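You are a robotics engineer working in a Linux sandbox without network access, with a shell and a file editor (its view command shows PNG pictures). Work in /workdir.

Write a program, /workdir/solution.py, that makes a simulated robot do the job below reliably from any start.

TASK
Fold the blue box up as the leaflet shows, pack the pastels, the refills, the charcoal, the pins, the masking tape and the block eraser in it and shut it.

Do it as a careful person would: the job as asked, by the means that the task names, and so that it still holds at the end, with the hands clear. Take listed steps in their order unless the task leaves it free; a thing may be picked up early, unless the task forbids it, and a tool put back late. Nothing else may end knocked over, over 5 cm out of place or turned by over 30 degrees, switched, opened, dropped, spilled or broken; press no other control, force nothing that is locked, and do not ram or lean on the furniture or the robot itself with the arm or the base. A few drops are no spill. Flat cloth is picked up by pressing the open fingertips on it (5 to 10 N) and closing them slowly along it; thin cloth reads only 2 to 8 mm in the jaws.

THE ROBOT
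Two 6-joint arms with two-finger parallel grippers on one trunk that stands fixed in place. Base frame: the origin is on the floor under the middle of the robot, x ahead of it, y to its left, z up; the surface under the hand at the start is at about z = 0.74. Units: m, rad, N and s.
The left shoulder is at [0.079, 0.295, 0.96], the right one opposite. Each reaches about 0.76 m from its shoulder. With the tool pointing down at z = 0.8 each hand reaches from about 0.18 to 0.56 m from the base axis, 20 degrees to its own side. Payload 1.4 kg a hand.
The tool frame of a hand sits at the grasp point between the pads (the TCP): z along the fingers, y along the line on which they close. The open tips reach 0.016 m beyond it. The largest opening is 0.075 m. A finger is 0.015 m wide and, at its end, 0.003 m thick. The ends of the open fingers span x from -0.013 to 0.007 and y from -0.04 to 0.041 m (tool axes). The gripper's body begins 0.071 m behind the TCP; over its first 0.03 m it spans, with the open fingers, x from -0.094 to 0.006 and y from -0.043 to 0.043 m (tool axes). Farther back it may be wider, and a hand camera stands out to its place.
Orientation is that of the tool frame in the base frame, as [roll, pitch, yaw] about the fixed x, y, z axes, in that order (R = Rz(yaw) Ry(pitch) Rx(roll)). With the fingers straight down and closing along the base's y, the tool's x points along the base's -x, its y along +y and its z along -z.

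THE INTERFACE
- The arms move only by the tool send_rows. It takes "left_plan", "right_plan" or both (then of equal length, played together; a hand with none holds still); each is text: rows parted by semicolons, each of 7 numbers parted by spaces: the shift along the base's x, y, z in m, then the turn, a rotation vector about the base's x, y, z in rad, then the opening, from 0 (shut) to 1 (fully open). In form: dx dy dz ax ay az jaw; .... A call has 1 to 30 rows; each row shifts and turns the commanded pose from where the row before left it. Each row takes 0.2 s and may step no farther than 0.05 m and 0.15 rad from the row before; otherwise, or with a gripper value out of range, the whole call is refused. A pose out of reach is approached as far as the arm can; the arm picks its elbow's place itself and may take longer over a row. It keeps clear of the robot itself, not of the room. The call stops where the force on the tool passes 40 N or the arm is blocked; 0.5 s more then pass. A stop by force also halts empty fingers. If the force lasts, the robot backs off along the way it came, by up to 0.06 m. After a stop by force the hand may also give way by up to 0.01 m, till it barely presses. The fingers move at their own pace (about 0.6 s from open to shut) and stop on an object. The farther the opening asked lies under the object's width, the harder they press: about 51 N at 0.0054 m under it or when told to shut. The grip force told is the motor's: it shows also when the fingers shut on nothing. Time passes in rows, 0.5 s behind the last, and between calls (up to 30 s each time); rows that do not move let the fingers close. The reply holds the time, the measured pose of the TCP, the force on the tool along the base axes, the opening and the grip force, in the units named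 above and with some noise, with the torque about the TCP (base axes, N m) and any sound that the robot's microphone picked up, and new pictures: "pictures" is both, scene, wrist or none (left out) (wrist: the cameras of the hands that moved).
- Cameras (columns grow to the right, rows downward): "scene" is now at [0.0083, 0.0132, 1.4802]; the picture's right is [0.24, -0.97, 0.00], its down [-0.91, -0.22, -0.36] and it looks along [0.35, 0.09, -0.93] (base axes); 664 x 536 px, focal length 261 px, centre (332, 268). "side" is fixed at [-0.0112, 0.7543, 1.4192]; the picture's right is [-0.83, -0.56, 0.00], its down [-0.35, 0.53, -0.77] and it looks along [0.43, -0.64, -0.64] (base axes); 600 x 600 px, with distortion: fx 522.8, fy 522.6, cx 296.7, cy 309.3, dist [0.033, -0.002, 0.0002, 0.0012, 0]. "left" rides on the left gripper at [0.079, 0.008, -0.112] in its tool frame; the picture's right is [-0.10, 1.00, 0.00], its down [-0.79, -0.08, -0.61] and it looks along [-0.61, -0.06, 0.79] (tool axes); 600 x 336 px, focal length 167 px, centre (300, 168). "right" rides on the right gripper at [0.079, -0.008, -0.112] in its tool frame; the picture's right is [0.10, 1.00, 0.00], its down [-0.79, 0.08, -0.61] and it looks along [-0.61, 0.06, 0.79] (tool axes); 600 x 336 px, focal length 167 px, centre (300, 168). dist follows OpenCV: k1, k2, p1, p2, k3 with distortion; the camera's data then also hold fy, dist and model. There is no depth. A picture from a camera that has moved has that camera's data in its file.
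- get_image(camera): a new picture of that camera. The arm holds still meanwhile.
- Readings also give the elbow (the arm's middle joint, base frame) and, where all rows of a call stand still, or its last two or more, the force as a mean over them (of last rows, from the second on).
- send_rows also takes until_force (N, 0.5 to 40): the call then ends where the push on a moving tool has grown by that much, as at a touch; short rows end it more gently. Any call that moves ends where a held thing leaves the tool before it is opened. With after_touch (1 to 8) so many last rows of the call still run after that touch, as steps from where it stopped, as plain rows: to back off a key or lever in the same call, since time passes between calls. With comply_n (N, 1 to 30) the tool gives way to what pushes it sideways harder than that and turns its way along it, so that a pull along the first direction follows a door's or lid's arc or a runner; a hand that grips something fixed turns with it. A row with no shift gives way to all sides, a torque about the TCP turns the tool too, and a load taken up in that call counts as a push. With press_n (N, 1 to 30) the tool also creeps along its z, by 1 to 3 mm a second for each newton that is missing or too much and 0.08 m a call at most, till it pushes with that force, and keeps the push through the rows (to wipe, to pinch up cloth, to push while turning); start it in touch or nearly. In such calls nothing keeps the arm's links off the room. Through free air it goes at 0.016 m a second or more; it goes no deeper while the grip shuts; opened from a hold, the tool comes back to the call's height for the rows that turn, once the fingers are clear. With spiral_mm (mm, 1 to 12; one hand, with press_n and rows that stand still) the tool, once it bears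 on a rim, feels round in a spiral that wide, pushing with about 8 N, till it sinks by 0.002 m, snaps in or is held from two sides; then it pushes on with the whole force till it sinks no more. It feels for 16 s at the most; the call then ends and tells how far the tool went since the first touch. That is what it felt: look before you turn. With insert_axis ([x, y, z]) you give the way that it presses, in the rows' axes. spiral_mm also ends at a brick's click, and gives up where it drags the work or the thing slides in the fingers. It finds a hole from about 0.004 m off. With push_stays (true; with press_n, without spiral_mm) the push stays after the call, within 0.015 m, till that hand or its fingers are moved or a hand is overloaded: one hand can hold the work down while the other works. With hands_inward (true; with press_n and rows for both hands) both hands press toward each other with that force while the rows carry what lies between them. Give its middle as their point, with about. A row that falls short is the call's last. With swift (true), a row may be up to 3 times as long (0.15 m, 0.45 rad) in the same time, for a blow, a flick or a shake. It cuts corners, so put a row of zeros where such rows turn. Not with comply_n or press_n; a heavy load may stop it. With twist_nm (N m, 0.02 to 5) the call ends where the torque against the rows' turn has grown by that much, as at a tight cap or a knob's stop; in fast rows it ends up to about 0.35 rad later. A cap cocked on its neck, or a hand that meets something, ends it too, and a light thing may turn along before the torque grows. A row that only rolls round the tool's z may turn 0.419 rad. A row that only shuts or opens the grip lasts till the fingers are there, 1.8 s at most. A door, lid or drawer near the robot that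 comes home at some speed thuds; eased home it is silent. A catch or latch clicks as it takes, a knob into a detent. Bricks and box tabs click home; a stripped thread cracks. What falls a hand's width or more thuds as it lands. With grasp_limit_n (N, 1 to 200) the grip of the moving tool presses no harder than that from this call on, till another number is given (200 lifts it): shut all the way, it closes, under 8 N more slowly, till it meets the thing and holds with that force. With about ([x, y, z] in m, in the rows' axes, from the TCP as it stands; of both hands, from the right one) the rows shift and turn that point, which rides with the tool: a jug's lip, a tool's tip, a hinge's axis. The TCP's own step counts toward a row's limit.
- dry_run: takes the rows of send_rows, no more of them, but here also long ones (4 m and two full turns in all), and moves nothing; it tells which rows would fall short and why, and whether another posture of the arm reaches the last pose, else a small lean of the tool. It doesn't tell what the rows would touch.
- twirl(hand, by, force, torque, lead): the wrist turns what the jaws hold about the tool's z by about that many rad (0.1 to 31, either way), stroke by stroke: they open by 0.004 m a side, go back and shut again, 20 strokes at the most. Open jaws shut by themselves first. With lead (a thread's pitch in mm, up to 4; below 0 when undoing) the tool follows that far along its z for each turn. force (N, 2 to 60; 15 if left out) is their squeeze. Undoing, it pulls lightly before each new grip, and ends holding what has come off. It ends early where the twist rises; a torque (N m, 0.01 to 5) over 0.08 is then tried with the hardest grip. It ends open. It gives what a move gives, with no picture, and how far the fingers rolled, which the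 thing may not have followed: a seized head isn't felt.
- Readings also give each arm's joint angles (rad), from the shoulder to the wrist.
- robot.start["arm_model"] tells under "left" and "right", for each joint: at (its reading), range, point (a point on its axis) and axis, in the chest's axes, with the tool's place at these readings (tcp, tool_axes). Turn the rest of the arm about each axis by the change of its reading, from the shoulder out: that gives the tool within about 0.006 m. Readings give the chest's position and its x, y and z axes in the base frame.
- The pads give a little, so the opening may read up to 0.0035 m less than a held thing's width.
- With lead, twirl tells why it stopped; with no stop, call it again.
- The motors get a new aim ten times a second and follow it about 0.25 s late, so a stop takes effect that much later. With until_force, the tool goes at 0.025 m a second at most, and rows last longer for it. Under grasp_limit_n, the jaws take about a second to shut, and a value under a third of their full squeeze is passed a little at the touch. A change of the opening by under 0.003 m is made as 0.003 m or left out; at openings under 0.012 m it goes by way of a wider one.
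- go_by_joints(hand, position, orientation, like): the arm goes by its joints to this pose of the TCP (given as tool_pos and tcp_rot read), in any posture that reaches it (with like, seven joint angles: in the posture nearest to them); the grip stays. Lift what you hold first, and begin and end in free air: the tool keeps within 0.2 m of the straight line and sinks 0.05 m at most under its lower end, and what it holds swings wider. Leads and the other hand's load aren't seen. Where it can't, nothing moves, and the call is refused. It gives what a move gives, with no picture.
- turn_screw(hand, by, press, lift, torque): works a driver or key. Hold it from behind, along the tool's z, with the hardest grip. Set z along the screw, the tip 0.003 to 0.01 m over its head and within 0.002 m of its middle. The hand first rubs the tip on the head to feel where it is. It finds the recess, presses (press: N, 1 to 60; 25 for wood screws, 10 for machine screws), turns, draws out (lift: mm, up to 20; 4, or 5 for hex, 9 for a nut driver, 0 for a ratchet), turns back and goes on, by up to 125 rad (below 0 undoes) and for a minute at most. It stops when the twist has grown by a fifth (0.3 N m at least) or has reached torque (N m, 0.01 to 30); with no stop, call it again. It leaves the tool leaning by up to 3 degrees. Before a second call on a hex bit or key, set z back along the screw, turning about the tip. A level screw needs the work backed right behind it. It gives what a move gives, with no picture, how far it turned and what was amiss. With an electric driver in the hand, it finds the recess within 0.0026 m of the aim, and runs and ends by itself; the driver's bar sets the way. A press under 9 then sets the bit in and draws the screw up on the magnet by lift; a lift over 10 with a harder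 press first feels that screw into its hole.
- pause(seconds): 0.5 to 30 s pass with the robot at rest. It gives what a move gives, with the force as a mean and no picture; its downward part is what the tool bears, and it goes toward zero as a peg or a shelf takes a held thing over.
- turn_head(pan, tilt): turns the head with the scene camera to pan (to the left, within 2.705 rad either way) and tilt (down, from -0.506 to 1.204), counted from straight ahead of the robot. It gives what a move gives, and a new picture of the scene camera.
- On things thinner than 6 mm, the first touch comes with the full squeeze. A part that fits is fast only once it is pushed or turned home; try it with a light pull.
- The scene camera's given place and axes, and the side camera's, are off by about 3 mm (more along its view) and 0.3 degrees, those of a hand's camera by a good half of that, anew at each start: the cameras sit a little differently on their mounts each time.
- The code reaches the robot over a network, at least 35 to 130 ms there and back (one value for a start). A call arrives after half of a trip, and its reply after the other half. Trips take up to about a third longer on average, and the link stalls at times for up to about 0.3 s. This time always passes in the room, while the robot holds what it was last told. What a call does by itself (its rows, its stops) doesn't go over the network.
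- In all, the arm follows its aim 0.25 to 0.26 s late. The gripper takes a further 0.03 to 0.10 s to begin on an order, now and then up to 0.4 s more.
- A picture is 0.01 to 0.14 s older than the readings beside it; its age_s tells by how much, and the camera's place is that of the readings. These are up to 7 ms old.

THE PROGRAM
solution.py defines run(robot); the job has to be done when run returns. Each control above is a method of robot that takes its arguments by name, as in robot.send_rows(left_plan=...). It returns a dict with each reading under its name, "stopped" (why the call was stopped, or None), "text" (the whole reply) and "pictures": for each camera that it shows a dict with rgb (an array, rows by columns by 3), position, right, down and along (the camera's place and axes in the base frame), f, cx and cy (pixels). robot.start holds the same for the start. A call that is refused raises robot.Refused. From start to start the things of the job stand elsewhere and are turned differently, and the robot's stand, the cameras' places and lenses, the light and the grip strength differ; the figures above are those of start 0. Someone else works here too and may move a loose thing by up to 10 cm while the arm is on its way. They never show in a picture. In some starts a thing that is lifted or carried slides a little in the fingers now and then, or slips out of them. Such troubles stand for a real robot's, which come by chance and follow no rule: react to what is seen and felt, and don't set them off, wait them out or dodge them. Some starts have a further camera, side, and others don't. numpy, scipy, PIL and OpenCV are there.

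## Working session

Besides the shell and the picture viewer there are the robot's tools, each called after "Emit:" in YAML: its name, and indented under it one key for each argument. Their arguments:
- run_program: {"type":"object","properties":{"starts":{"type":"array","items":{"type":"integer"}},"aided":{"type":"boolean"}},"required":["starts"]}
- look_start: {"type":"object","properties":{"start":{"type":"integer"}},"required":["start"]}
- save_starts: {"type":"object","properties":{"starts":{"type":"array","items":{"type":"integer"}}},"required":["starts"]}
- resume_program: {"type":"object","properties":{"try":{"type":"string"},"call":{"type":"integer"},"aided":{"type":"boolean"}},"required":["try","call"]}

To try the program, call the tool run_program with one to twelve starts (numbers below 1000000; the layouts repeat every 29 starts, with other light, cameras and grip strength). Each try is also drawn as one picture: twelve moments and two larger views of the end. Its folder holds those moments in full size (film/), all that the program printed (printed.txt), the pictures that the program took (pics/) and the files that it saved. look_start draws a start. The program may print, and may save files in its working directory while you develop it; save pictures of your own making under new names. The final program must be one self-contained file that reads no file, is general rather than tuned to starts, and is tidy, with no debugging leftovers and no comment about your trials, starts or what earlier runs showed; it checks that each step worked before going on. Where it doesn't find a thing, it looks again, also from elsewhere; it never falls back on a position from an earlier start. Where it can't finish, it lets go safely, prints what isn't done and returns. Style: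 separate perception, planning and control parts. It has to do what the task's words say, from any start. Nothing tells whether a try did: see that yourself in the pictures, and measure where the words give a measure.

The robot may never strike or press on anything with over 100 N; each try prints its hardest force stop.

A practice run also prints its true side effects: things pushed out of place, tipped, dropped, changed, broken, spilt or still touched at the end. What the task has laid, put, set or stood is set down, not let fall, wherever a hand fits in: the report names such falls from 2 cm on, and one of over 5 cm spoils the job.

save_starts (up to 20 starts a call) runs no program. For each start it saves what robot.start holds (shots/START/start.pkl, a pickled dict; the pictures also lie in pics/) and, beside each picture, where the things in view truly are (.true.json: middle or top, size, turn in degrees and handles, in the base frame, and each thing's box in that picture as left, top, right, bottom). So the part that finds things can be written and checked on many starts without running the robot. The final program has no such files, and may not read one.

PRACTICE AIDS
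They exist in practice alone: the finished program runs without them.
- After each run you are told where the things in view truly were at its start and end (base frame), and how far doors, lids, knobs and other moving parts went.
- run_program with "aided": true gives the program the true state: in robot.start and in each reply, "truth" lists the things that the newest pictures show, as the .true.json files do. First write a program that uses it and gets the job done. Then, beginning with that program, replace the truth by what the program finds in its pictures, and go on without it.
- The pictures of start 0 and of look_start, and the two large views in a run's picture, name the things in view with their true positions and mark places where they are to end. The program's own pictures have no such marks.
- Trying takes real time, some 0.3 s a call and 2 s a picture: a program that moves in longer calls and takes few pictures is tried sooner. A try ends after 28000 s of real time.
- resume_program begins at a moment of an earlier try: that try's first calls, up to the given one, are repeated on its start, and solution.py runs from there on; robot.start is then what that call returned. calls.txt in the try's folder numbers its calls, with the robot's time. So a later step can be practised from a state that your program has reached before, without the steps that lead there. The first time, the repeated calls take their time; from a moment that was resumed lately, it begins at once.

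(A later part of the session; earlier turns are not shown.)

```bash
cd /workdir; cat d2/tr.sh; W=190 bash d2/tr.sh 138_start274 225 320 '.' | cut -c1-200 | head -60
```

```text
# tr.sh run from to [grep]
awk -v a=$2 -v b=$3 '{n=substr($1,2)+0} n>=a&&n<=b' /workdir/runs/$1/trace.txt | sed 's/  */ /g; s/_strip//; s/pinch_up/pi/; s/measure:[0-9]*/meas/; s/\.0\b//g' | grep -E "${4:-.}" | cut -c1-${W:-210}
#227 see meas r 133/140 box 351,-102,-0 (err -2.5,0.5,-0.4) ffe=84/84 !fbe=0/-6 s1.00
#227 => @207 turn_ear ('far front ear', 146) box 351,-102,-0 (err -2.5,0.5,-0.4) ffe=84/84 !fbe=0/-6
#227 STEP 6 turn in the near back ear
#227 EarTurn near back ear room 19 hand=left cost=4 first=32 peak=157 hold 50,-100 
#229 see prepare:2686 r 236/237 box 351,-105,-0 (err -2.1,-1.7,-0.2) 
#231 touch prepare:2686 r -1.6 -> -0.4 mount [ 0.2 -0.4 0.8] F 9
#234 see turn_ear:2749 l 116/135 box 351,-105,0 (err -2,-1.6,0) !nbe=-1/-7 
#245 see meas l 163/172 box 351,-104,0 (err -1.9,-1,0.1) nbe=90/91 !fbe=-0/-6 s0.86
#245 => @227 turn_ear ('near back ear', 157) box 351,-104,0 (err -1.9,-1,0.1) nbe=90/91 !fbe=-0/-6
#245 STEP 7 turn in the far back ear
#245 EarTurn far back ear room 15 hand=left cost=0 first=0 peak=157 hold -50,-100 
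#248 see prepare:2686 r 187/204 box 350,-104,-0 (err -2.9,-1.3,-0.2) 
#250 touch prepare:2686 r -3.6 -> -0.9 mount [ 0.2 -0.4 0.9] F 30
#251 STOP prepare:2686 stopped in row 2 (right hand): the force on the tool passed its limit at 43 N (the readings are from
#251 TROUBLE Trouble stopped in row 2 (right hand): the force on the tool passed its limit at 43 N (t
#255 see meas l 139/170 box 355,-104,0 (err -0.8,0.5,-0.7) fbe=103/-6 s0.24
#258 see meas l+r 319/326 box 355,-104,0 (err -1.4,0.1,-0.6) fbe=-6/-6 s0.95
#258 => @245 turn_ear ('far back ear', 157) box 355,-104,0 (err -1.4,0.1,-0.6) fbe=-6/-6
#258 EarTurn far back ear room 13 hand=left cost=0 first=0 peak=157 hold -50,-100 
#260 see prepare:2686 r 205/219 box 354,-104,0 (err -2.5,-0.5,-0.9) 
#262 touch prepare:2686 r -3.4 -> -0.9 mount [ 0.2 -0.4 1.2] F 30
#263 STOP prepare:2686 stopped in row 2 (right hand): the force on the tool passed its limit at 48 N (the readings are from
#263 TROUBLE Trouble stopped in row 2 (right hand): the force on the tool passed its limit at 48 N (t
#267 see meas l 151/182 box 358,-105,1 (err -1.1,-0.9,-0) fbe=117/-6 s0.41
#270 see meas l+r 292/303 box 357,-105,1 (err -1.8,-1.1,-0.3) fbe=-6/-6 s0.93
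#270 => @258 turn_ear ('far back ear', 157) box 357,-105,1 (err -1.8,-1.1,-0.3) fbe=-6/-6
#270 EarTurn far back ear room 16 hand=left cost=3 first=0 peak=157 hold -50,-100 -> 345,-105,0 by WallGrip
#272 see slide:2658 r 165/175 box 356,-103,1 (err -3.1,0.8,-0.1) 
#278 see slide:2666 r 198/207 box 345,-105,0 (err -3.1,0.9,0.2) 
#281 see look_at_pads:2544 s 332/339 box 347,-106,0 (err -1.4,0.4,0.2) 
#281 pads -4,+0,+0 -4,-4,+0 room 14 [('cork pad', [0.356, -0.379], -91), ('felt pad', [0.387, 0.266], 90)]
#281 EarTurn far back ear room 16 hand=left cost=3 first=0 peak=157 hold -50,-100 
#283 see prepare:2686 r 188/208 box 345,-105,0 (err -2.9,1.1,0.2) 
#285 STOP prepare:2686 stopped in row 4 (right hand): the force on the tool passed its limit at 45 N (the readings are from
#285 TROUBLE Trouble stopped in row 4 (right hand): the force on the tool passed its limit at 45 N (t
#289 see meas l 148/181 box 348,-105,0 (err -0.3,-0.5,0.3) fbe=100/-6 s0.24
#292 see meas l+r 287/307 box 347,-106,0 (err -1,-0.6,0.1) fbe=-6/-6 s0.86
#292 => @270 turn_ear ('far back ear', 157) box 347,-106,0 (err -1,-0.6,0.1) fbe=-6/-6
#292 EarTurn far back ear room 16 hand=left cost=1 first=0 peak=157 hold -50,-100 
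#294 see prepare:2686 r 178/205 box 344,-105,0 (err -3.8,-0.4,0) 
#297 STOP prepare:2686 stopped in row 4 (right hand): the force on the tool passed its limit at 42 N (the readings are from
#297 TROUBLE Trouble stopped in row 4 (right hand): the force on the tool passed its limit at 42 N (t
#301 see meas l 155/184 box 347,-105,0 (err -0.9,-0.3,0.1) fbe=100/-6 s0.35
#304 see meas l+r 287/297 box 346,-106,-0 (err -1.5,-0.8,-0.1) fbe=-6/-6 s0.92
#304 => @292 turn_ear ('far back ear', 157) box 346,-106,-0 (err -1.5,-0.8,-0.1) fbe=-6/-6
#304 EarTurn far back ear room 16 hand=left cost=9 first=0 peak=157 hold -50,-100 
#306 see prepare:2686 r 198/218 box 345,-106,-0 (err -2.5,-0.9,-0.1) 
#309 STOP prepare:2686 stopped in row 4 (right hand): the force on the tool passed its limit at 46 N (the readings are from
#309 TROUBLE Trouble stopped in row 4 (right hand): the force on the tool passed its limit at 46 N (t
#313 see meas l 157/183 box 349,-106,1 (err -1.8,0.4,-0.4) fbe=110/-6 s0.50
#316 see meas l+r 286/292 box 349,-106,0 (err -2.1,0.1,-0.6) fbe=-6/-6 s0.97
#316 => @304 turn_ear ('far back ear', 157) box 349,-106,0 (err -2.1,0.1,-0.6) fbe=-6/-6
```

```bash
cd /workdir && W=200 bash d2/tr.sh 138_start242 330 400 '.' | head -50; echo; W=220 bash d2/tr.sh 138_start242 716 790 '.' | head -50
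```

```text
#336 see meas r 192/215 box 385,-30,8 (err -5.1,0.5,0.2) fro=33/33 top=72/45 inn=2/33 !nea=89/83 s0.95 s0.94 s0.90
#336 => @298 crack () box 385,-30,8 (err -5.1,0.5,0.2) fro=33/33 top=72/45 inn=2/33 !nea=89/83
#336 Tuck room 20 hand=right cost=0 tilt=10 hold 0,35 
#339 see prepare:2686 l 170/180 box 385,-29,8 (err -5.4,1,0.2) !inn=5/33 
#341 touch prepare:2686 l -0.4 -> -0.1 mount [-0.1 -1.5 0.1] F 8
#344 see tuck:2805 r 154/168 box 387,-29,8 (err -6.1,4.1,0.3) !top=70/45 !inn=5/33 
#354 sink tuck:2815 tip -2,-72,9.6 F 18 G 13 g 9.2 top=70.2 inn=109.9 lid=None
#358 STOP tuck:2815 stopped in row 4 (right hand): the held thing left the tool; the commanded pose is now the measured 
#363 sink tuck:2815 tip -10,-74,13.7 F 29 G 58 g 8.5 top=67.3 inn=112.7 lid=None
#370 sink tuck:2815 tip -10,-75,11.2 F 26 G 21 g 8.9 top=73 inn=107.2 lid=None
#377 see meas r 258/263 box 386,-30,8 (err -5.5,1.3,0.2) fro=88/90 top=119/71 inn=-4/107 s1.00 s0.00 s0.00
#380 see meas r+l 356/360 box 386,-30,8 (err -5.5,1,0.1) fro=89/90 top=13/71 inn=110/107 s0.99 s0.98 s0.96
#383 see meas s 293/329 box 386,-30,8 (err -6.3,0.6,0.2) fro=94 top=5/71 inn=-2 s0.81 s0.96 s0.96
#385 see meas r 179/194 box 387,-29,8 (err -5,1.9,0.3) fro=90/90 top=77/71 inn=38/107 !ffe=84/90 s0.79 s0.38 s0.25
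#388 see meas r+l 397/430 box 388,-30,9 (err -4.1,0.8,0.5) fro=90/90 top=96/71 inn=80/107 !nfe=83/90 !ffe=83/90 s0.90 s0.91 s0.00
#388 => @336 tuck () box 388,-30,9 (err -4.1,0.8,0.5) fro=90/90 top=96/71 inn=80/107 !nfe=83/90 !ffe=83/90
#388 Press room 20 hand=right cost=0 tilt=0 
#391 see press_home:2825 r 191/201 box 387,-29,8 (err -4.8,2.2,0.3) !top=87/71 !inn=92/107 !ffe=84/90 
#395 HEARD click, click
#395 sink press_home:2827 tip -2,-64,50.2 F 12 G 28 g 0 top=80.8 inn=98.2 lid=None
#397 sink press_home:2828 tip -5,-65,45.4 F 28 G 28 g 0 top=90.2 inn=89 lid=None
#400 see meas r 172/176 box 388,-30,8 (err -4,0.5,0.3) fro=90/89 !nfe=85/90 !ffe=84/90 s1.00
#400 => @388 press_home (-67, 24, 58) box 388,-30,8 (err -4,0.5,0.3) fro=90/89 !nfe=85/90 !ffe=84/90
#400 STEP 9 fold the lid flap
#400 Pinch flap room 20 hand=left cost=0 offset=0 sense=1 roll=44 

#716 see meas l 284/298 box 342,-63,-6 (err -6.5,1.1,0.2) bac=39/41 lid=3/0 s0.99 s0.99
#716 => @697 push_lid_up () box 342,-63,-6 (err -6.5,1.1,0.2) bac=39/41 lid=3/0
#716 STEP 23 shut the lid
#716 LidClose room 20 hand=left cost=0 tilt=0 
#719 see hold_front_wall:2836 r 195/199 box 343,-64,-6 (err -5.3,-0.3,0.3) !top=98/85 !nfe=82/90 !ffe=84/90 
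#724 see close_lid:2868 l 97/99 box 342,-66,-6 (err -6.2,-1.5,0.3) !top=98/85 !inn=91/96 !nfe=82/90 !ffe=84/90 
#732 see close_lid:2876 r 191/242 box 344,-65,-6 (err -5.4,3.8,-0.1) !top=99/83 !inn=90/96 lid=66/63 s0.66
#741 see meas r 82/100 box 344,-67,-5 (err -5.9,4.2,0.6) !top=98/83 !inn=91/96 bac=29 lid=65/42 !nfe=82/90 !ffe=84/90 s1.00 s1.00
#741 => @716 close_lid () box 344,-67,-5 (err -5.9,4.2,0.6) !top=98/83 !inn=91/96 bac=29 lid=65/42 !nfe=82/90 !ffe=84/90
#741 LidClose room 20 hand=left cost=0 tilt=0 
#743 see hold_front_wall:2836 r 118/127 box 344,-71,-6 (err -6.5,-0,0.1) !top=99/83 !inn=90/96 !nfe=83/90 !ffe=83/90 
#749 see close_lid:2868 l 112/113 box 346,-74,-5 (err -4.1,-2.4,1.5) !top=98/83 !inn=91/97 !nfe=82/90 !ffe=83/90 
#758 see close_lid:2876 r 187/247 box 341,-70,-0 (err -5.4,4.2,-0.1) !top=99/84 lid=65/63 !fla=88/58 s0.58
#767 see meas r 76/118 box 341,-72,1 (err -5.1,5.3,0.7) !top=98/84 bac=30 lid=76/42 !nfe=83/90 !ffe=83/90 s0.00 s0.00
#770 see meas r+l 104/308 box 341,-72,1 (err 25.9,49.3,-9.3) bac=30/72 lid=12/58 !fla=88/72 s0.38 s0.40
#774 see meas s 281/325 box 312,-121,11 (err -3.4,0.6,0.7) !top=98/84 bac=51 lid=42 !nfe=82/90 !ffe=84/90 s0.94 s0.90
#776 see meas l 131/157 box 309,-123,10 (err -6,-1,0.4) bac=53/50 lid=38/42 !fla=79/72 s0.83 s0.83
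#776 => @741 close_lid () box 309,-123,10 (err -6,-1,0.4) bac=53/50 lid=38/42 !fla=79/72
#776 LidClose room 20 hand=left cost=0 tilt=0 -> 375,-75,0 by WallGrip
#779 see slide:2658 r 134/139 box 312,-122,11 (err -3.2,0.3,0.7) !top=98/84 !nfe=81/90 !ffe=84/90 
#786 see slide:2666 r 149/155 box 373,-76,0 (err -6.6,0.5,0.1) !top=98/82 !nfe=81/90 !ffe=83/90 
#789 see look_at_pads:2544 s 355/376 box 375,-77,-0 (err -5.1,0.3,-0.1) !top=97/82 !nfe=81/90 !ffe=83/90 
#789 pads -4,+8,+0 -4,+8,+0 room 86 [('felt pad', [0.441, 0.4], -68), ('cork pad', [0.495, -0.307], -93)]
#789 LidClose room 20 hand=left cost=0 tilt=0 
```

```bash
cd /workdir; ls; wc -l src/*; cat src/k_job*
```

```text
__pycache__
d2
dev
pics
runs
shots
solution.py
solution_134.py
solution_136.py
src
src_bak_080
src_bak_093
src_bak_117
src_bak_124
src_bak_131
src_bak_133
src_bak_135
start0
tmp
   111 src/a_geometry.py
   280 src/b_models.py
   622 src/c_perception.py
    99 src/d_items.py
  1000 src/e_planning.py
   201 src/f_control.py
   301 src/g_workcell.py
   346 src/h_skills.py
   209 src/k_job.py
  3169 total
# ======================================================================================
# The job
# ======================================================================================

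def attempt(cell, ranges, skill, *arguments):
    """Try a skill; then, with the hands off, see how the creases that it moves have come to rest."""
    ran_through = True
    try:
        skill(cell, *arguments)
        cell.unhold()
        cell.setbacks = 0
    except Trouble as trouble:
        ran_through = False
        cell.let_go()
        if isinstance(trouble, Lost):
            cell.find_box(ranges)
    try:
        cell.measure(ranges)
    except Trouble:
        cell.let_go()
    return ran_through


def lift_panel(cell, name, enough=14):
    for failures in range(12):
        if cell.box.angles[name] >= enough:
            return True
        if failures:        # a finger may have caught a pad
            cell.look_at_pads()
            cell.setbacks = max(cell.setbacks, failures - 1)
        attempt(cell, {name: (0, 48, 8)}, pinch_up, name)
    return cell.box.angles[name] >= 0.75 * enough


def raise_panel(cell, name, peak, seconds, enough):
    """Bend a panel so far that it springs back no farther than to the angle that is enough."""
    for allowance in (0, 0, 1, 2, 3, 4, 5):
        if cell.box.angles[name] >= enough - allowance:
            return True
        if not lift_panel(cell, name):
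            return False
        attempt(cell, {name: (0, 0.62 * peak, 9)}, sweep_over, name, peak, seconds)
        if cell.box.angles[name] > enough - 8:
            peak = min(peak + 5, 166)
    return cell.box.angles[name] >= enough - 6


def check_panel(cell, name, *fold):
    attempt(cell, {name: (50, 100, 10)}, lambda cell: None)
    return raise_panel(cell, name, *fold)


def fold_ear(cell, name, peak, wanted, enough):
    for _ in range(5):
        ran_through = attempt(cell, {name: (-10, 110, 10)}, turn_ear, name, peak)
        angle = cell.box.angles[name]
        if ran_through and angle >= enough:
            return True
        if angle > wanted - 25:
            peak = min(peak + (wanted - angle) / 0.6, 170)
    return angle >= enough - 4


def lock_front_wall(cell):
    """Its two tabs click as they go home."""
    ranges = dict(zip(STRIP, [(0, 90, 15), (9, 99, 30), (8, 98, 18)]))
    for _ in range(10):
        if not is_upright(cell.box.angles):
            if not is_raised(strip_angles(cell)):
                lift_panel(cell, "inner", 15)
            if not attempt(cell, ranges, crack_strip):
                continue
        attempt(cell, ranges, tuck_strip)
        if cell.rig.clicks >= 2 or is_upright(cell.box.angles):
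            cell.belief.expect_angles(dict(zip(STRIP, (89.5, 87, 92))), 1)
            attempt(cell, {"front": (30, 90, 15)}, press_home, *WALL_TOP)
            if cell.rig.clicks >= 2 and is_upright(cell.box.angles):
                return True
    return is_upright(cell.box.angles)


def restore_pads(cell, most):
    """Push back the pads that the box has moved.  Returns whether they end no farther off than the most."""
    cell.look_at_pads()
    for index, home in enumerate(cell.ground.homes):
        for allowed in (30, 24, 30, 35, 40):
            if stray(cell.ground.pads[index], home) < allowed:
                break
            try:
                push_pad(cell, cell.ground.pads[index], home)
            except Trouble:
                cell.let_go()
            cell.loose.clear()
            cell.first_sight.clear()
            cell.look_at_pads()
    return all(stray(pad, home) <= most for pad, home in zip(cell.ground.pads, cell.ground.homes))


def pack(cell, item):
    """Put an item in its slot.  One that lies in the box, but askew, is taken up again a few times."""
    sightings = []
    for _ in range(12):
        try:
            if item not in cell.packed and not cell.find_items(item):
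                continue
            spot = cell.spots[item]
            if is_inside(spot) and (is_stowed(item, spot, cell.packed) or sum(map(is_inside, sightings)) >= 3):
                return True
            blocker = cell.planner.blocker(item, cell.spots)
            if blocker and pack(cell, blocker):
                continue
            sure = any(max(offset(item, spot, earlier)) < 8 for earlier in sightings)
            sightings.append(spot)
            stow(cell, item, sure)
        except Trouble as trouble:
            cell.let_go()
            cell.note(item, None)
            if isinstance(trouble, Lost):
                cell.find_box()
    return False


def check_contents(cell):
    """Look the packed box over, and set right what is missing or in the way of the lid."""
    for _ in range(3):
        for item in cell.look_inside():
            cell.note(item, None)
        amiss = [item for item in ITEMS if item not in cell.packed or not is_clear(item, cell.packed[item])]
        if not amiss:
            break
        if not all(pack(cell, item) for item in amiss):
            return False
    return True


def set_back_ears(cell, enough):
    """One that a finger has pushed outward would block the back wall."""
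    for side in SIDES:
        name = f"{side} back ear"
        attempt(cell, {name: (50, 110, 10)}, lambda cell: None)
        if cell.box.angles[name] < enough:
            attempt(cell, {name: (50, 110, 10)}, turn_ear, name, NUDGE)


def raise_back_wall(cell):
    for failures in range(8):
        if cell.box.angles["back"] < 9:
            set_back_ears(cell, 85 + 5 * min(failures, 2))
        attempt(cell, {"back": (0, 60, 6), "lid": (0, 40, 8)}, lift_lid if cell.box.angles["back"] < 9 else push_lid_up)
        if cell.box.angles["back"] >= 31:
            return True
    return False


def shut_box(cell):
    """The lid stays down only with its flap tucked in."""
    for _ in range(5):
        attempt(cell, {"back": (30, 90, 15), "lid": (0, 96, 12)}, close_lid)
        if cell.box.angles["back"] + cell.box.angles["lid"] > 160:
            cell.belief.expect_angles({"back": 87.5, "lid": 90}, 1)
            home = [attempt(cell, {"lid": (54, 96, 6)}, press_home, *press) for press in (LID_EDGE, WALL_TOP)]
            if cell.box.angles["lid"] > 78:
                return home[0]
    return False


SIDE_FOLD = 155, 8, 85      # degrees to bend, seconds to hold, and degrees to keep
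WING_FOLD = 152, 5, 85      # a wing that leans outward would land on the side wall
FLAP_FOLD = 136, 0, 56
WALL_TOP = -67, 24, 58      # where along v to press, how hard, and how high the fingers may stay
LID_EDGE = -52, 10, 51
STEPS = [
    *((f"raise the {side} side wall", raise_panel, side, *SIDE_FOLD) for side in SIDES),
    *((f"check the {side} side wall", check_panel, side, *SIDE_FOLD) for side in SIDES),
    *((f"turn in the {side} front ear", fold_ear, f"{side} front ear", 146, 84, 74) for side in SIDES),
    *((f"turn in the {side} back ear", fold_ear, f"{side} back ear", 157, 91, 87) for side in SIDES),
    ("lock the front wall", lock_front_wall),
    ("fold the lid flap", raise_panel, "flap", *FLAP_FOLD),
    *((f"fold the {side} lid wing", raise_panel, f"{side} wing", *WING_FOLD) for side in SIDES),
    ("keep the items within reach", restore_pads, np.inf),
    *((f"pack the {item.name}", pack, item) for item in ITEMS),
    *((f"check the {side} lid wing", check_panel, f"{side} wing", *WING_FOLD) for side in SIDES),
    ("check the contents", check_contents),
    ("raise the back wall", raise_back_wall),
    ("shut the lid", shut_box),
    ("leave the pads in their places", restore_pads, 50)]


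def carry_out(cell, step, *arguments):
    cell.setbacks = 0
    for _ in range(3):
        try:
            return step(cell, *arguments)
        except Trouble:
            cell.let_go()
    return False


def run(robot):
    cell, left = Workcell(robot), list(STEPS)
    try:
        cell.get_ready()
        while left and carry_out(cell, *left[0][1:]):
            del left[0]
        cell.park(*HANDS)
    except (Trouble, Unfinished) as reason:
        print("Stopped:", reason)
        cell.let_go()
    print("Not done: " + "; ".join(step[0] for step in left) if left else "The box is packed and shut.")
```

```bash
cd /workdir; cat src/h_skills*
```

```text
# ======================================================================================
# Skills
# ======================================================================================

def drag(cell, grip, goal):
    """Draw the flat blank over the table, in short strokes, since the fingers slip on it."""
    cell.travel({hand: above.on(cell.box) for hand, above in zip(HANDS, grip.pair(HOVER))})
    cell.look("left")
    for hand, pressing in zip(HANDS, grip.pair()):
        cell.place(hand, pressing.shifted(z=7))
        cell.touch(hand, pressing)
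    for _ in range(8):
        far = length(goal.corners() - cell.box.corners()).max()
        if far < 10:
            break
        aim, paths = cell.box.toward(goal, min(1.3, 75 / far)), {}
        cell.go_both([grip.pair(10)], dwell=1)
        cell.go_both([grip.pair(), grip.pair(press=6)], step=4)
        for hand, pressing in zip(HANDS, grip.pair(press=6)):
            start, end = pressing.on(cell.box), pressing.on(aim)
            way = apply(end.pose, TIP) - apply(start.pose, TIP)
            force = start.force + 3.5 * way / max(length(way), 1)
            paths[hand] = [pressing.on(cell.box.toward(aim, share))._replace(force=force)
                           for share in (0.02, 0.5, 1)] + [end, end.shifted(z=12)]
        cell.rig.move(paths, step=12)
        reached = cell.box.toward(aim, 0.66)
        cell.belief.expect_place((reached.x, reached.y, reached.yaw), 8)
        cell.go_both([grip.pair(HOVER)], dwell=1)
        cell.look("left", reaches=(24, 14, 7, 3))
    cell.go_both([grip.pair(HOVER + 20)])


def slide(cell, grip, goal):
    """Move the box over the table by one of its walls."""
    hand = grip.hand
    cell.approach(hand, grip.pose(HOVER, 48))
    cell.place(hand, grip.pose(gap=48))
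    if cell.shut(hand, grip.pose(), 25) > 14:
        raise Trouble("the wall is not between the fingers")
    path = [grip.pose().shifted(z=3).on(cell.box.toward(goal, share)) for share in np.linspace(0, 1, 6)]
    cell.rig.move({hand: path + [grip.pose().on(goal)]}, step=14, turn=0.05, dwell=1)
    cell.belief.expect_place((goal.x, goal.y, goal.yaw), 5)
    cell.release(hand, grip.pose(gap=40), grip.pose(HOVER + 15, 40))
    cell.look(hand)


def prepare(cell, ways, shapes=(), spots=(), press=23):
    """Choose a way, slide the box if there is no room for any, and hold it down."""
    least = 75 if cell.packed else -60 if cell.box.angles["front"] > 10 else -np.inf
    spots = [spot for spot in spots if spot[1] > least]
    if cell.setbacks > 1:       # what has failed twice is better done another way
        chance = np.random.default_rng(cell.setbacks)
        ways = [replace(way, cost=way.cost + chance.uniform(0, 10)) for way in ways]
        chance.shuffle(spots)
    for moves in range(4):
        plan = cell.planner.arrange(ways, shapes, spots, press, moves)
        if not plan.grip:
            break
        (drag if isinstance(plan.grip, Drag) else slide)(cell, plan.grip, plan.box)
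        cell.look_at_pads()
    if plan.room < 0:
        raise Trouble("the arms have no room for it")
    if plan.hold:
        cell.hold_down(OTHER[plan.way.hand], plan.hold)
    return plan.way


def shapes_with(cell, *changes):
    return [cell.box.angles] + [cell.box.folded(change).angles for change in changes]


def pinch_up(cell, name):
    way = prepare(cell, pinches(name, cell.box.angles))
    hand = way.hand
    cell.approach(hand, way.above())
    cell.place(hand, way.lowered(16), way.lowered(9))
    cell.touch(hand, way.lowered(CARD))
    cell.go(hand, way.lowered(CARD, way.PRESS), step=4)
    gap = cell.shut(hand, way.shut(), 15)
    inset = way.inset(cell.tool(hand), gap)
    cell.go(hand, *way.rolling(inset, gap), turn=0.14)
    cell.go(hand, *way.leaving(inset, gap, cell.rig.arms[hand].gap), sudden=True, grasp_limit_n=200)
    cell.belief.expect_angles({name: 15}, 8)


def sweep_over(cell, name, peak, seconds):
    if name in SIDES:
        spots = lattice((0, -40, 40), (50, -50, 0, 100, -100, 150))
    elif name == "flap":
        spots = lattice((0, -35, 35), (150, 100, 180))
    else:
        spots = lattice((0, -40, 40), (140, 100, 240, 50))
    way = prepare(cell, sweeps(name, cell.box.angles[name], peak),
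                  shapes_with(cell, {name: 90}, {name: peak}), spots)
    hand = way.hand
    cell.approach(hand, way.above())
    cell.place(hand, way.beside(14, 3))
    cell.go(hand, way.beside(8, 0), way.at_angle(way.angle), dwell=1)
    extra = 0
    for angles in way.stages():
        cell.go(hand, *(way.urged(angle, extra) for angle in angles), dwell=1)
        if "wing" in name and angles[-1] < 100:     # pushed so far from where it is held, the box gives way
            cell.belief.expect_angles({name: 80}, 10)
            cell.look(hand, 6, ranges={name: (30, 120, 10)})
            cell.go(hand, way.urged(angles[-1], extra), dwell=1)
        for _ in range(3):      # a finger that lags would slide down to the crease
            lag = way.lag(cell.tool(hand), angles[-1])
            if lag > 4:
                extra = min(extra + 0.3 * lag, 7)
                cell.go(hand, way.urged(angles[-1], extra), dwell=1)
    if seconds:
        cell.go(hand, way.urged(peak, extra), dwell=5 * seconds - 4)
    cell.go(hand, *way.leaving())
    cell.belief.expect_angles({name: 0.57 * peak}, 8)


NUDGE = 104     # degrees to which an ear turns so lightly that the box needs no holding


def turn_ear(cell, name, peak):
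    side, end = np.sign(PANELS[name].hinge)
    spots = lattice((0, -50 * side, 50 * side), (40, 100, 150, 200) if end < 0 else (-40, -100, 170, 220))
    way = prepare(cell, ear_turns(name, cell.box.angles, peak),
                  shapes_with(cell, *({name: angle} for angle in (45, 90, 120, peak))),
                  spots if peak > NUDGE else (), 20)
    hand = way.hand
    cell.approach(hand, way.around(HOVER))
    cell.place(hand, way.around())
    if cell.shut(hand, way.pose(way.first, 0), 40) < 0.7:
        raise Trouble("the ear is not between the fingers")
    cell.go(hand, *way.turning(way.first, peak), dwell=20)
    cell.go(hand, *way.turning(peak, 90))
    cell.release(hand, way.pose(90, 22), way.pose(90, 22, HOVER))
    cell.belief.expect_angles({name: max(0.57 * peak, min(way.angle + 10, 88))}, 8)


STRIP_HOLDS = lattice((0, -40, 40), (35, 50, 62))      # on the floor, which else would tip up


def strip_angles(cell):
    return tuple(cell.box.angles[name] for name in STRIP)


def crack_strip(cell):
    way = prepare(cell, cracks(strip_angles(cell)), shapes_with(cell), STRIP_HOLDS)
    hand, approach, over = way.hand, way.approach(), (16, 8, 104)
    cell.approach(hand, approach[0])
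    cell.place(hand, approach[1])
    cell.go(hand, *approach[2:], step=12, dwell=1)
    if not 0.7 < cell.shut(hand, way.along(way.taken, way.HELD), 200) < 6:
        raise Trouble("the inner wall is not between the fingers")
    cell.go(hand, *way.bending(way.taken, over, way.HELD, 250), dwell=5)
    cell.go(hand, *way.bending(over, way.FLATTENED, way.HELD + 2, -100))
    cell.go(hand, *way.regripping(), step=14)
    for lap in (-9, -6.5, -4):
        cell.go(hand, way.along(way.UPRIGHT, lap, 12, -60), sudden=True, dwell=2)
        short = way.beyond(cell.tool(hand)) - lap
        if abs(short) > 1:
            cell.go(hand, way.along(way.UPRIGHT, lap - short, 12, -60), dwell=1)
        cell.shut(hand, way.along(way.UPRIGHT, lap, 0, 0), 200)
        cell.go(hand, *way.bending(way.UPRIGHT, way.LEANING, lap, 380), dwell=1)
        if way.bend(cell.tool(hand)) > 20:
            break
        cell.go(hand, *way.bending(way.LEANING, way.UPRIGHT, lap, 0))
    else:
        raise Trouble("the wall top does not bend")
    cell.go(hand, *way.bending(way.LEANING, (45, 75, 0), lap, 300),
            *way.bending((45, 75, 0), (16, 112, 0), lap, 250), dwell=15)
    cell.go(hand, *way.bending((16, 112, 0), (76, 48, 0), lap, 30))
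    cell.release(hand, *(way.along((60, 55, 0), beyond, 25).opened(37) for beyond in (lap, 55)))
    cell.belief.expect_angles(dict(zip(STRIP, (42, 50, 25))), 5)


def tuck_strip(cell):
    shapes = shapes_with(cell, *(dict(zip(STRIP, (90, angle, angle))) for angle in (45, 90)))
    way = prepare(cell, tucks(), shapes, STRIP_HOLDS, 18)
    hand = way.hand
    if is_upright(cell.box.angles):
        cell.approach(hand, way.clamp(86).opened(37))
        cell.place(hand, way.clamp(14).opened(37))
    else:
        cell.rig.clicks = 0
        cell.approach(hand, way.start().shifted(0, -10, 50))
        cell.place(hand, way.start())
        cell.go(hand, *way.raising(), step=12)
        cell.go(hand, *way.rolling(), step=12, dwell=2)
    for ease in (1, 0.3, 1.7):      # eased, the fingers slide down and draw the tabs into their slots
        gap = cell.shut(hand, way.clamp(18), 200)
        if gap > 12.5:
            raise Trouble("the inner wall does not come home")
        eased = way.clamp(10, 18).opened(gap - ease)
        cell.go(hand, eased.shifted(z=10), eased.shifted(z=14), sudden=True, dwell=3)
        cell.sink(hand, eased)
        if cell.rig.clicks >= 2:
            break
        cell.release(hand, way.clamp(18), way.clamp(18))
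    cell.release(hand, way.clamp(18).opened(37), way.clamp(86).opened(37))


def press_home(cell, v, force, highest):
    """Press on the top of the box, which has to go down to the height of its walls."""
    way = prepare(cell, presses(v))
    cell.approach(way.hand, way.pose(HOVER + 25))
    cell.place(way.hand, way.pose(68))
    cell.sink(way.hand, way.pose(50, 6))
    cell.sink(way.hand, way.pose(press=force))
    height = apply(cell.tool(way.hand), TIP)[2]
    cell.go(way.hand, way.pose(68), way.pose(HOVER + 25), step=20)
    if height > highest:
        raise Trouble("something is in the way")


def hold_front_wall(cell, way, moment=0):
    cell.approach("right", way.holding(HOVER + 12, 35))
    cell.place("right", way.holding(gap=35))
    if not 4 < cell.shut("right", way.holding(), 200) < 14:
        raise Trouble("the front wall is not between the fingers")
    cell.hold("right", way.holding(force=(0, -8), moment=moment))


def lift_lid(cell):
    way = prepare(cell, lid_ways(LidLift, cell.box.angles, (25, 15, 35)))
    hold_front_wall(cell, way, 500)
    cell.approach("left", way.pose(way.back, 75, 30))
    cell.place("left", way.pose(way.back, gap=30))
    cell.shut("left", way.pose(way.back), 25)
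    cell.go("left", *(way.pose(back, lift=1.3) for back in np.linspace(way.back, 50, 8)[1:]), dwell=3)
    cell.go("left", *map(way.pose, (41, 32, 24)))
    cell.release("left", way.pose(24, gap=30), way.pose(24, 65, 30))
    cell.belief.expect_angles({"back": 14, "flap": way.flap - 3}, 8)


def push_lid_up(cell):
    way = prepare(cell, lid_ways(LidPush, cell.box.angles, (25, 15)))
    hold_front_wall(cell, way, 300)
    cell.approach("left", way.keys()[0])
    cell.place("left", way.pose(way.back, 40))
    cell.go("left", *(way.pose(back, push=1.3) for back in np.linspace(way.back, 94, 10)), dwell=15)
    cell.go("left", *map(way.pose, (80, 65, 50)), way.pose(48, 34), way.keys()[-1])
    cell.belief.expect_angles({"back": 39}, 8)


def close_lid(cell):
    way = prepare(cell, lid_ways(LidClose, cell.box.angles, (0, 10)))
    hold_front_wall(cell, way)
    cell.approach("left", way.start())
    cell.place("left", way.spanning(way.back, way.lid, out=12))
    cell.holds.clear()
    cell.go_both(way.raising(), step=15)
    cell.go_both(way.handing_over(), dwell=1)
    cell.go_both(way.lowering(), step=10, dwell=1)
    cell.place("right", *way.withdrawing())
    cell.belief.expect_angles({"back": 88, "lid": way.AJAR, "flap": way.flap}, 4)
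    cell.look("right", 6, ranges={"lid": (36, 84, 8)})
    if cell.box.angles["lid"] < way.AJAR - 16:
        raise Trouble("the lid has met something")
    way = replace(way, flap=cell.box.angles["flap"])
    cell.go_both([way.ready()], dwell=1)
    for hand in HANDS:
        cell.rig.settle(hand)
    cell.go_both(way.tucking(), step=8, dwell=1)
    cell.go_both(way.pressing(), step=10, dwell=1)
    cell.go_both([(way.spanning(90, 90).shifted(0, 15, 30).opened(OPEN), way.pointing((-110, 90)))])
    cell.belief.expect_angles({"back": 89, "lid": 91, "flap": 88}, 5)


def push_pad(cell, pad, home):
    if not cell.packed:
        cell.find_items(ITEMS[0])
    way = cell.planner.pad_push(pad, home, cell.spots)
    if not way:
        raise Trouble("no hand gets at the pad")
    hand = way.hand
    cell.travel({hand: way.pose(0, HOVER).on(cell.box)})
    cell.place(hand, way.pose(0, 30), way.pose(0, 13), step=25)
    cell.touch(hand, way.pose())
    cell.go(hand, way.pose(press=8), step=4)
    cell.go(hand, *way.pushing(8), step=10, turn=0.05, dwell=1)
    cell.go(hand, way.pose(1, 15), way.pose(1, HOVER), step=20)


def come_over(cell, item, sure):
    """Bring a hand right over an item.  Returns the way to stow it, with the grasp where the item lies."""
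    for _ in range(3):
        ways = cell.planner.stows(item, cell.spots) or cell.planner.stows(item, cell.spots, wedge=6)
        if not ways:
            raise Trouble(f"no hand gets at the {item.name}")
        way, planned = prepare(cell, ways), cell.spots[item]
        cell.park(OTHER[way.hand])
        cell.travel({way.hand: replace(way.grasp, spot=planned).above().on(cell.box)})
        if not cell.see_item(cell.view(way.hand), item, planned) and not sure:
            break
        if max(offset(item, cell.spots[item], planned)) < 15:
            return replace(way, grasp=replace(way.grasp, spot=cell.spots[item]))
    raise Trouble(f"no sign of the {item.name}")


def fetch(cell, item, grasp, sure):
    """Take an item up.  Returns the gap of the fingers on it."""
    hand, around = grasp.hand, grasp.pose(grasp.spare)
    cell.place(hand, around.shifted(z=HOVER - 20), around.shifted(z=20))
    if item in cell.loose and not sure:
        seen = locate_item(cell.view(hand), item, cell.ground, cell.loose[item])
        if seen is not None and (abs(invert(cell.loose[item]) @ seen)[:2, 3] > (16, grasp.spare / 2 + 2)).any():
            raise Trouble(f"the {item.name} is no longer between the fingers")
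    cell.go(hand, around, step=8, dwell=1)
    if apply(cell.tool(hand), TIP)[2] > apply(around.pose, TIP)[2] + 5:
        raise Trouble("a finger has landed on something")
    cell.go(hand, grasp.pose(4), dwell=1)
    cell.go(hand, grasp.pose(4).opened(0), sudden=True, dwell=5, grasp_limit_n=15)
    gap = cell.rig.arms[hand].gap
    if not item.size[2] - 5 < gap < grasp.width + 6:
        raise Trouble(f"the fingers have no proper hold of the {item.name}")
    cell.go(hand, grasp.pose(4).opened(0).shifted(z=HOVER), step=18, carrying=True)
    return gap


def set_down(cell, hand, waypoint, gap):
    """Lower what the fingers hold at this gap, and let go of it."""
    held = waypoint.opened(0)
    cell.place(hand, held.shifted(z=HOVER - 15), held.shifted(z=24), step=18, carrying=True)
    if cell.rig.arms[hand].gap < gap - 6:
        raise Slipped("the fingers are empty")
    cell.go(hand, held, step=6, dwell=2)
    cell.release(hand, waypoint)
    cell.go(hand, waypoint.shifted(z=25), waypoint.shifted(z=HOVER - 12), waypoint.shifted(z=HOVER).opened(OPEN),
            step=18, dwell=2)


def stow(cell, item, sure):
    """Sure: its spot has been seen twice, so glare in the hand's camera is no reason to stop."""
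    way = come_over(cell, item, sure)
    hand, arm = way.hand, cell.rig.arms[way.hand]
    if item in cell.packed and is_stowed(item, cell.packed[item], cell.packed):
        return
    gap = fetch(cell, item, way.grasp, sure)
    try:
        cell.approach(hand, way.pose(HOVER).opened(0), carrying=True)
        set_down(cell, hand, way.pose(), gap)
    except Trouble:
        if arm.opening == 0 and arm.gap > gap - 6:
            cell.travel({hand: way.grasp.pose(7).shifted(z=HOVER).opened(0).on(cell.box)})
            set_down(cell, hand, way.grasp.pose(7), gap)
        raise
    if not cell.see_item(cell.look(hand), item, item.home):
        raise Trouble(f"no sign of the {item.name}")
```

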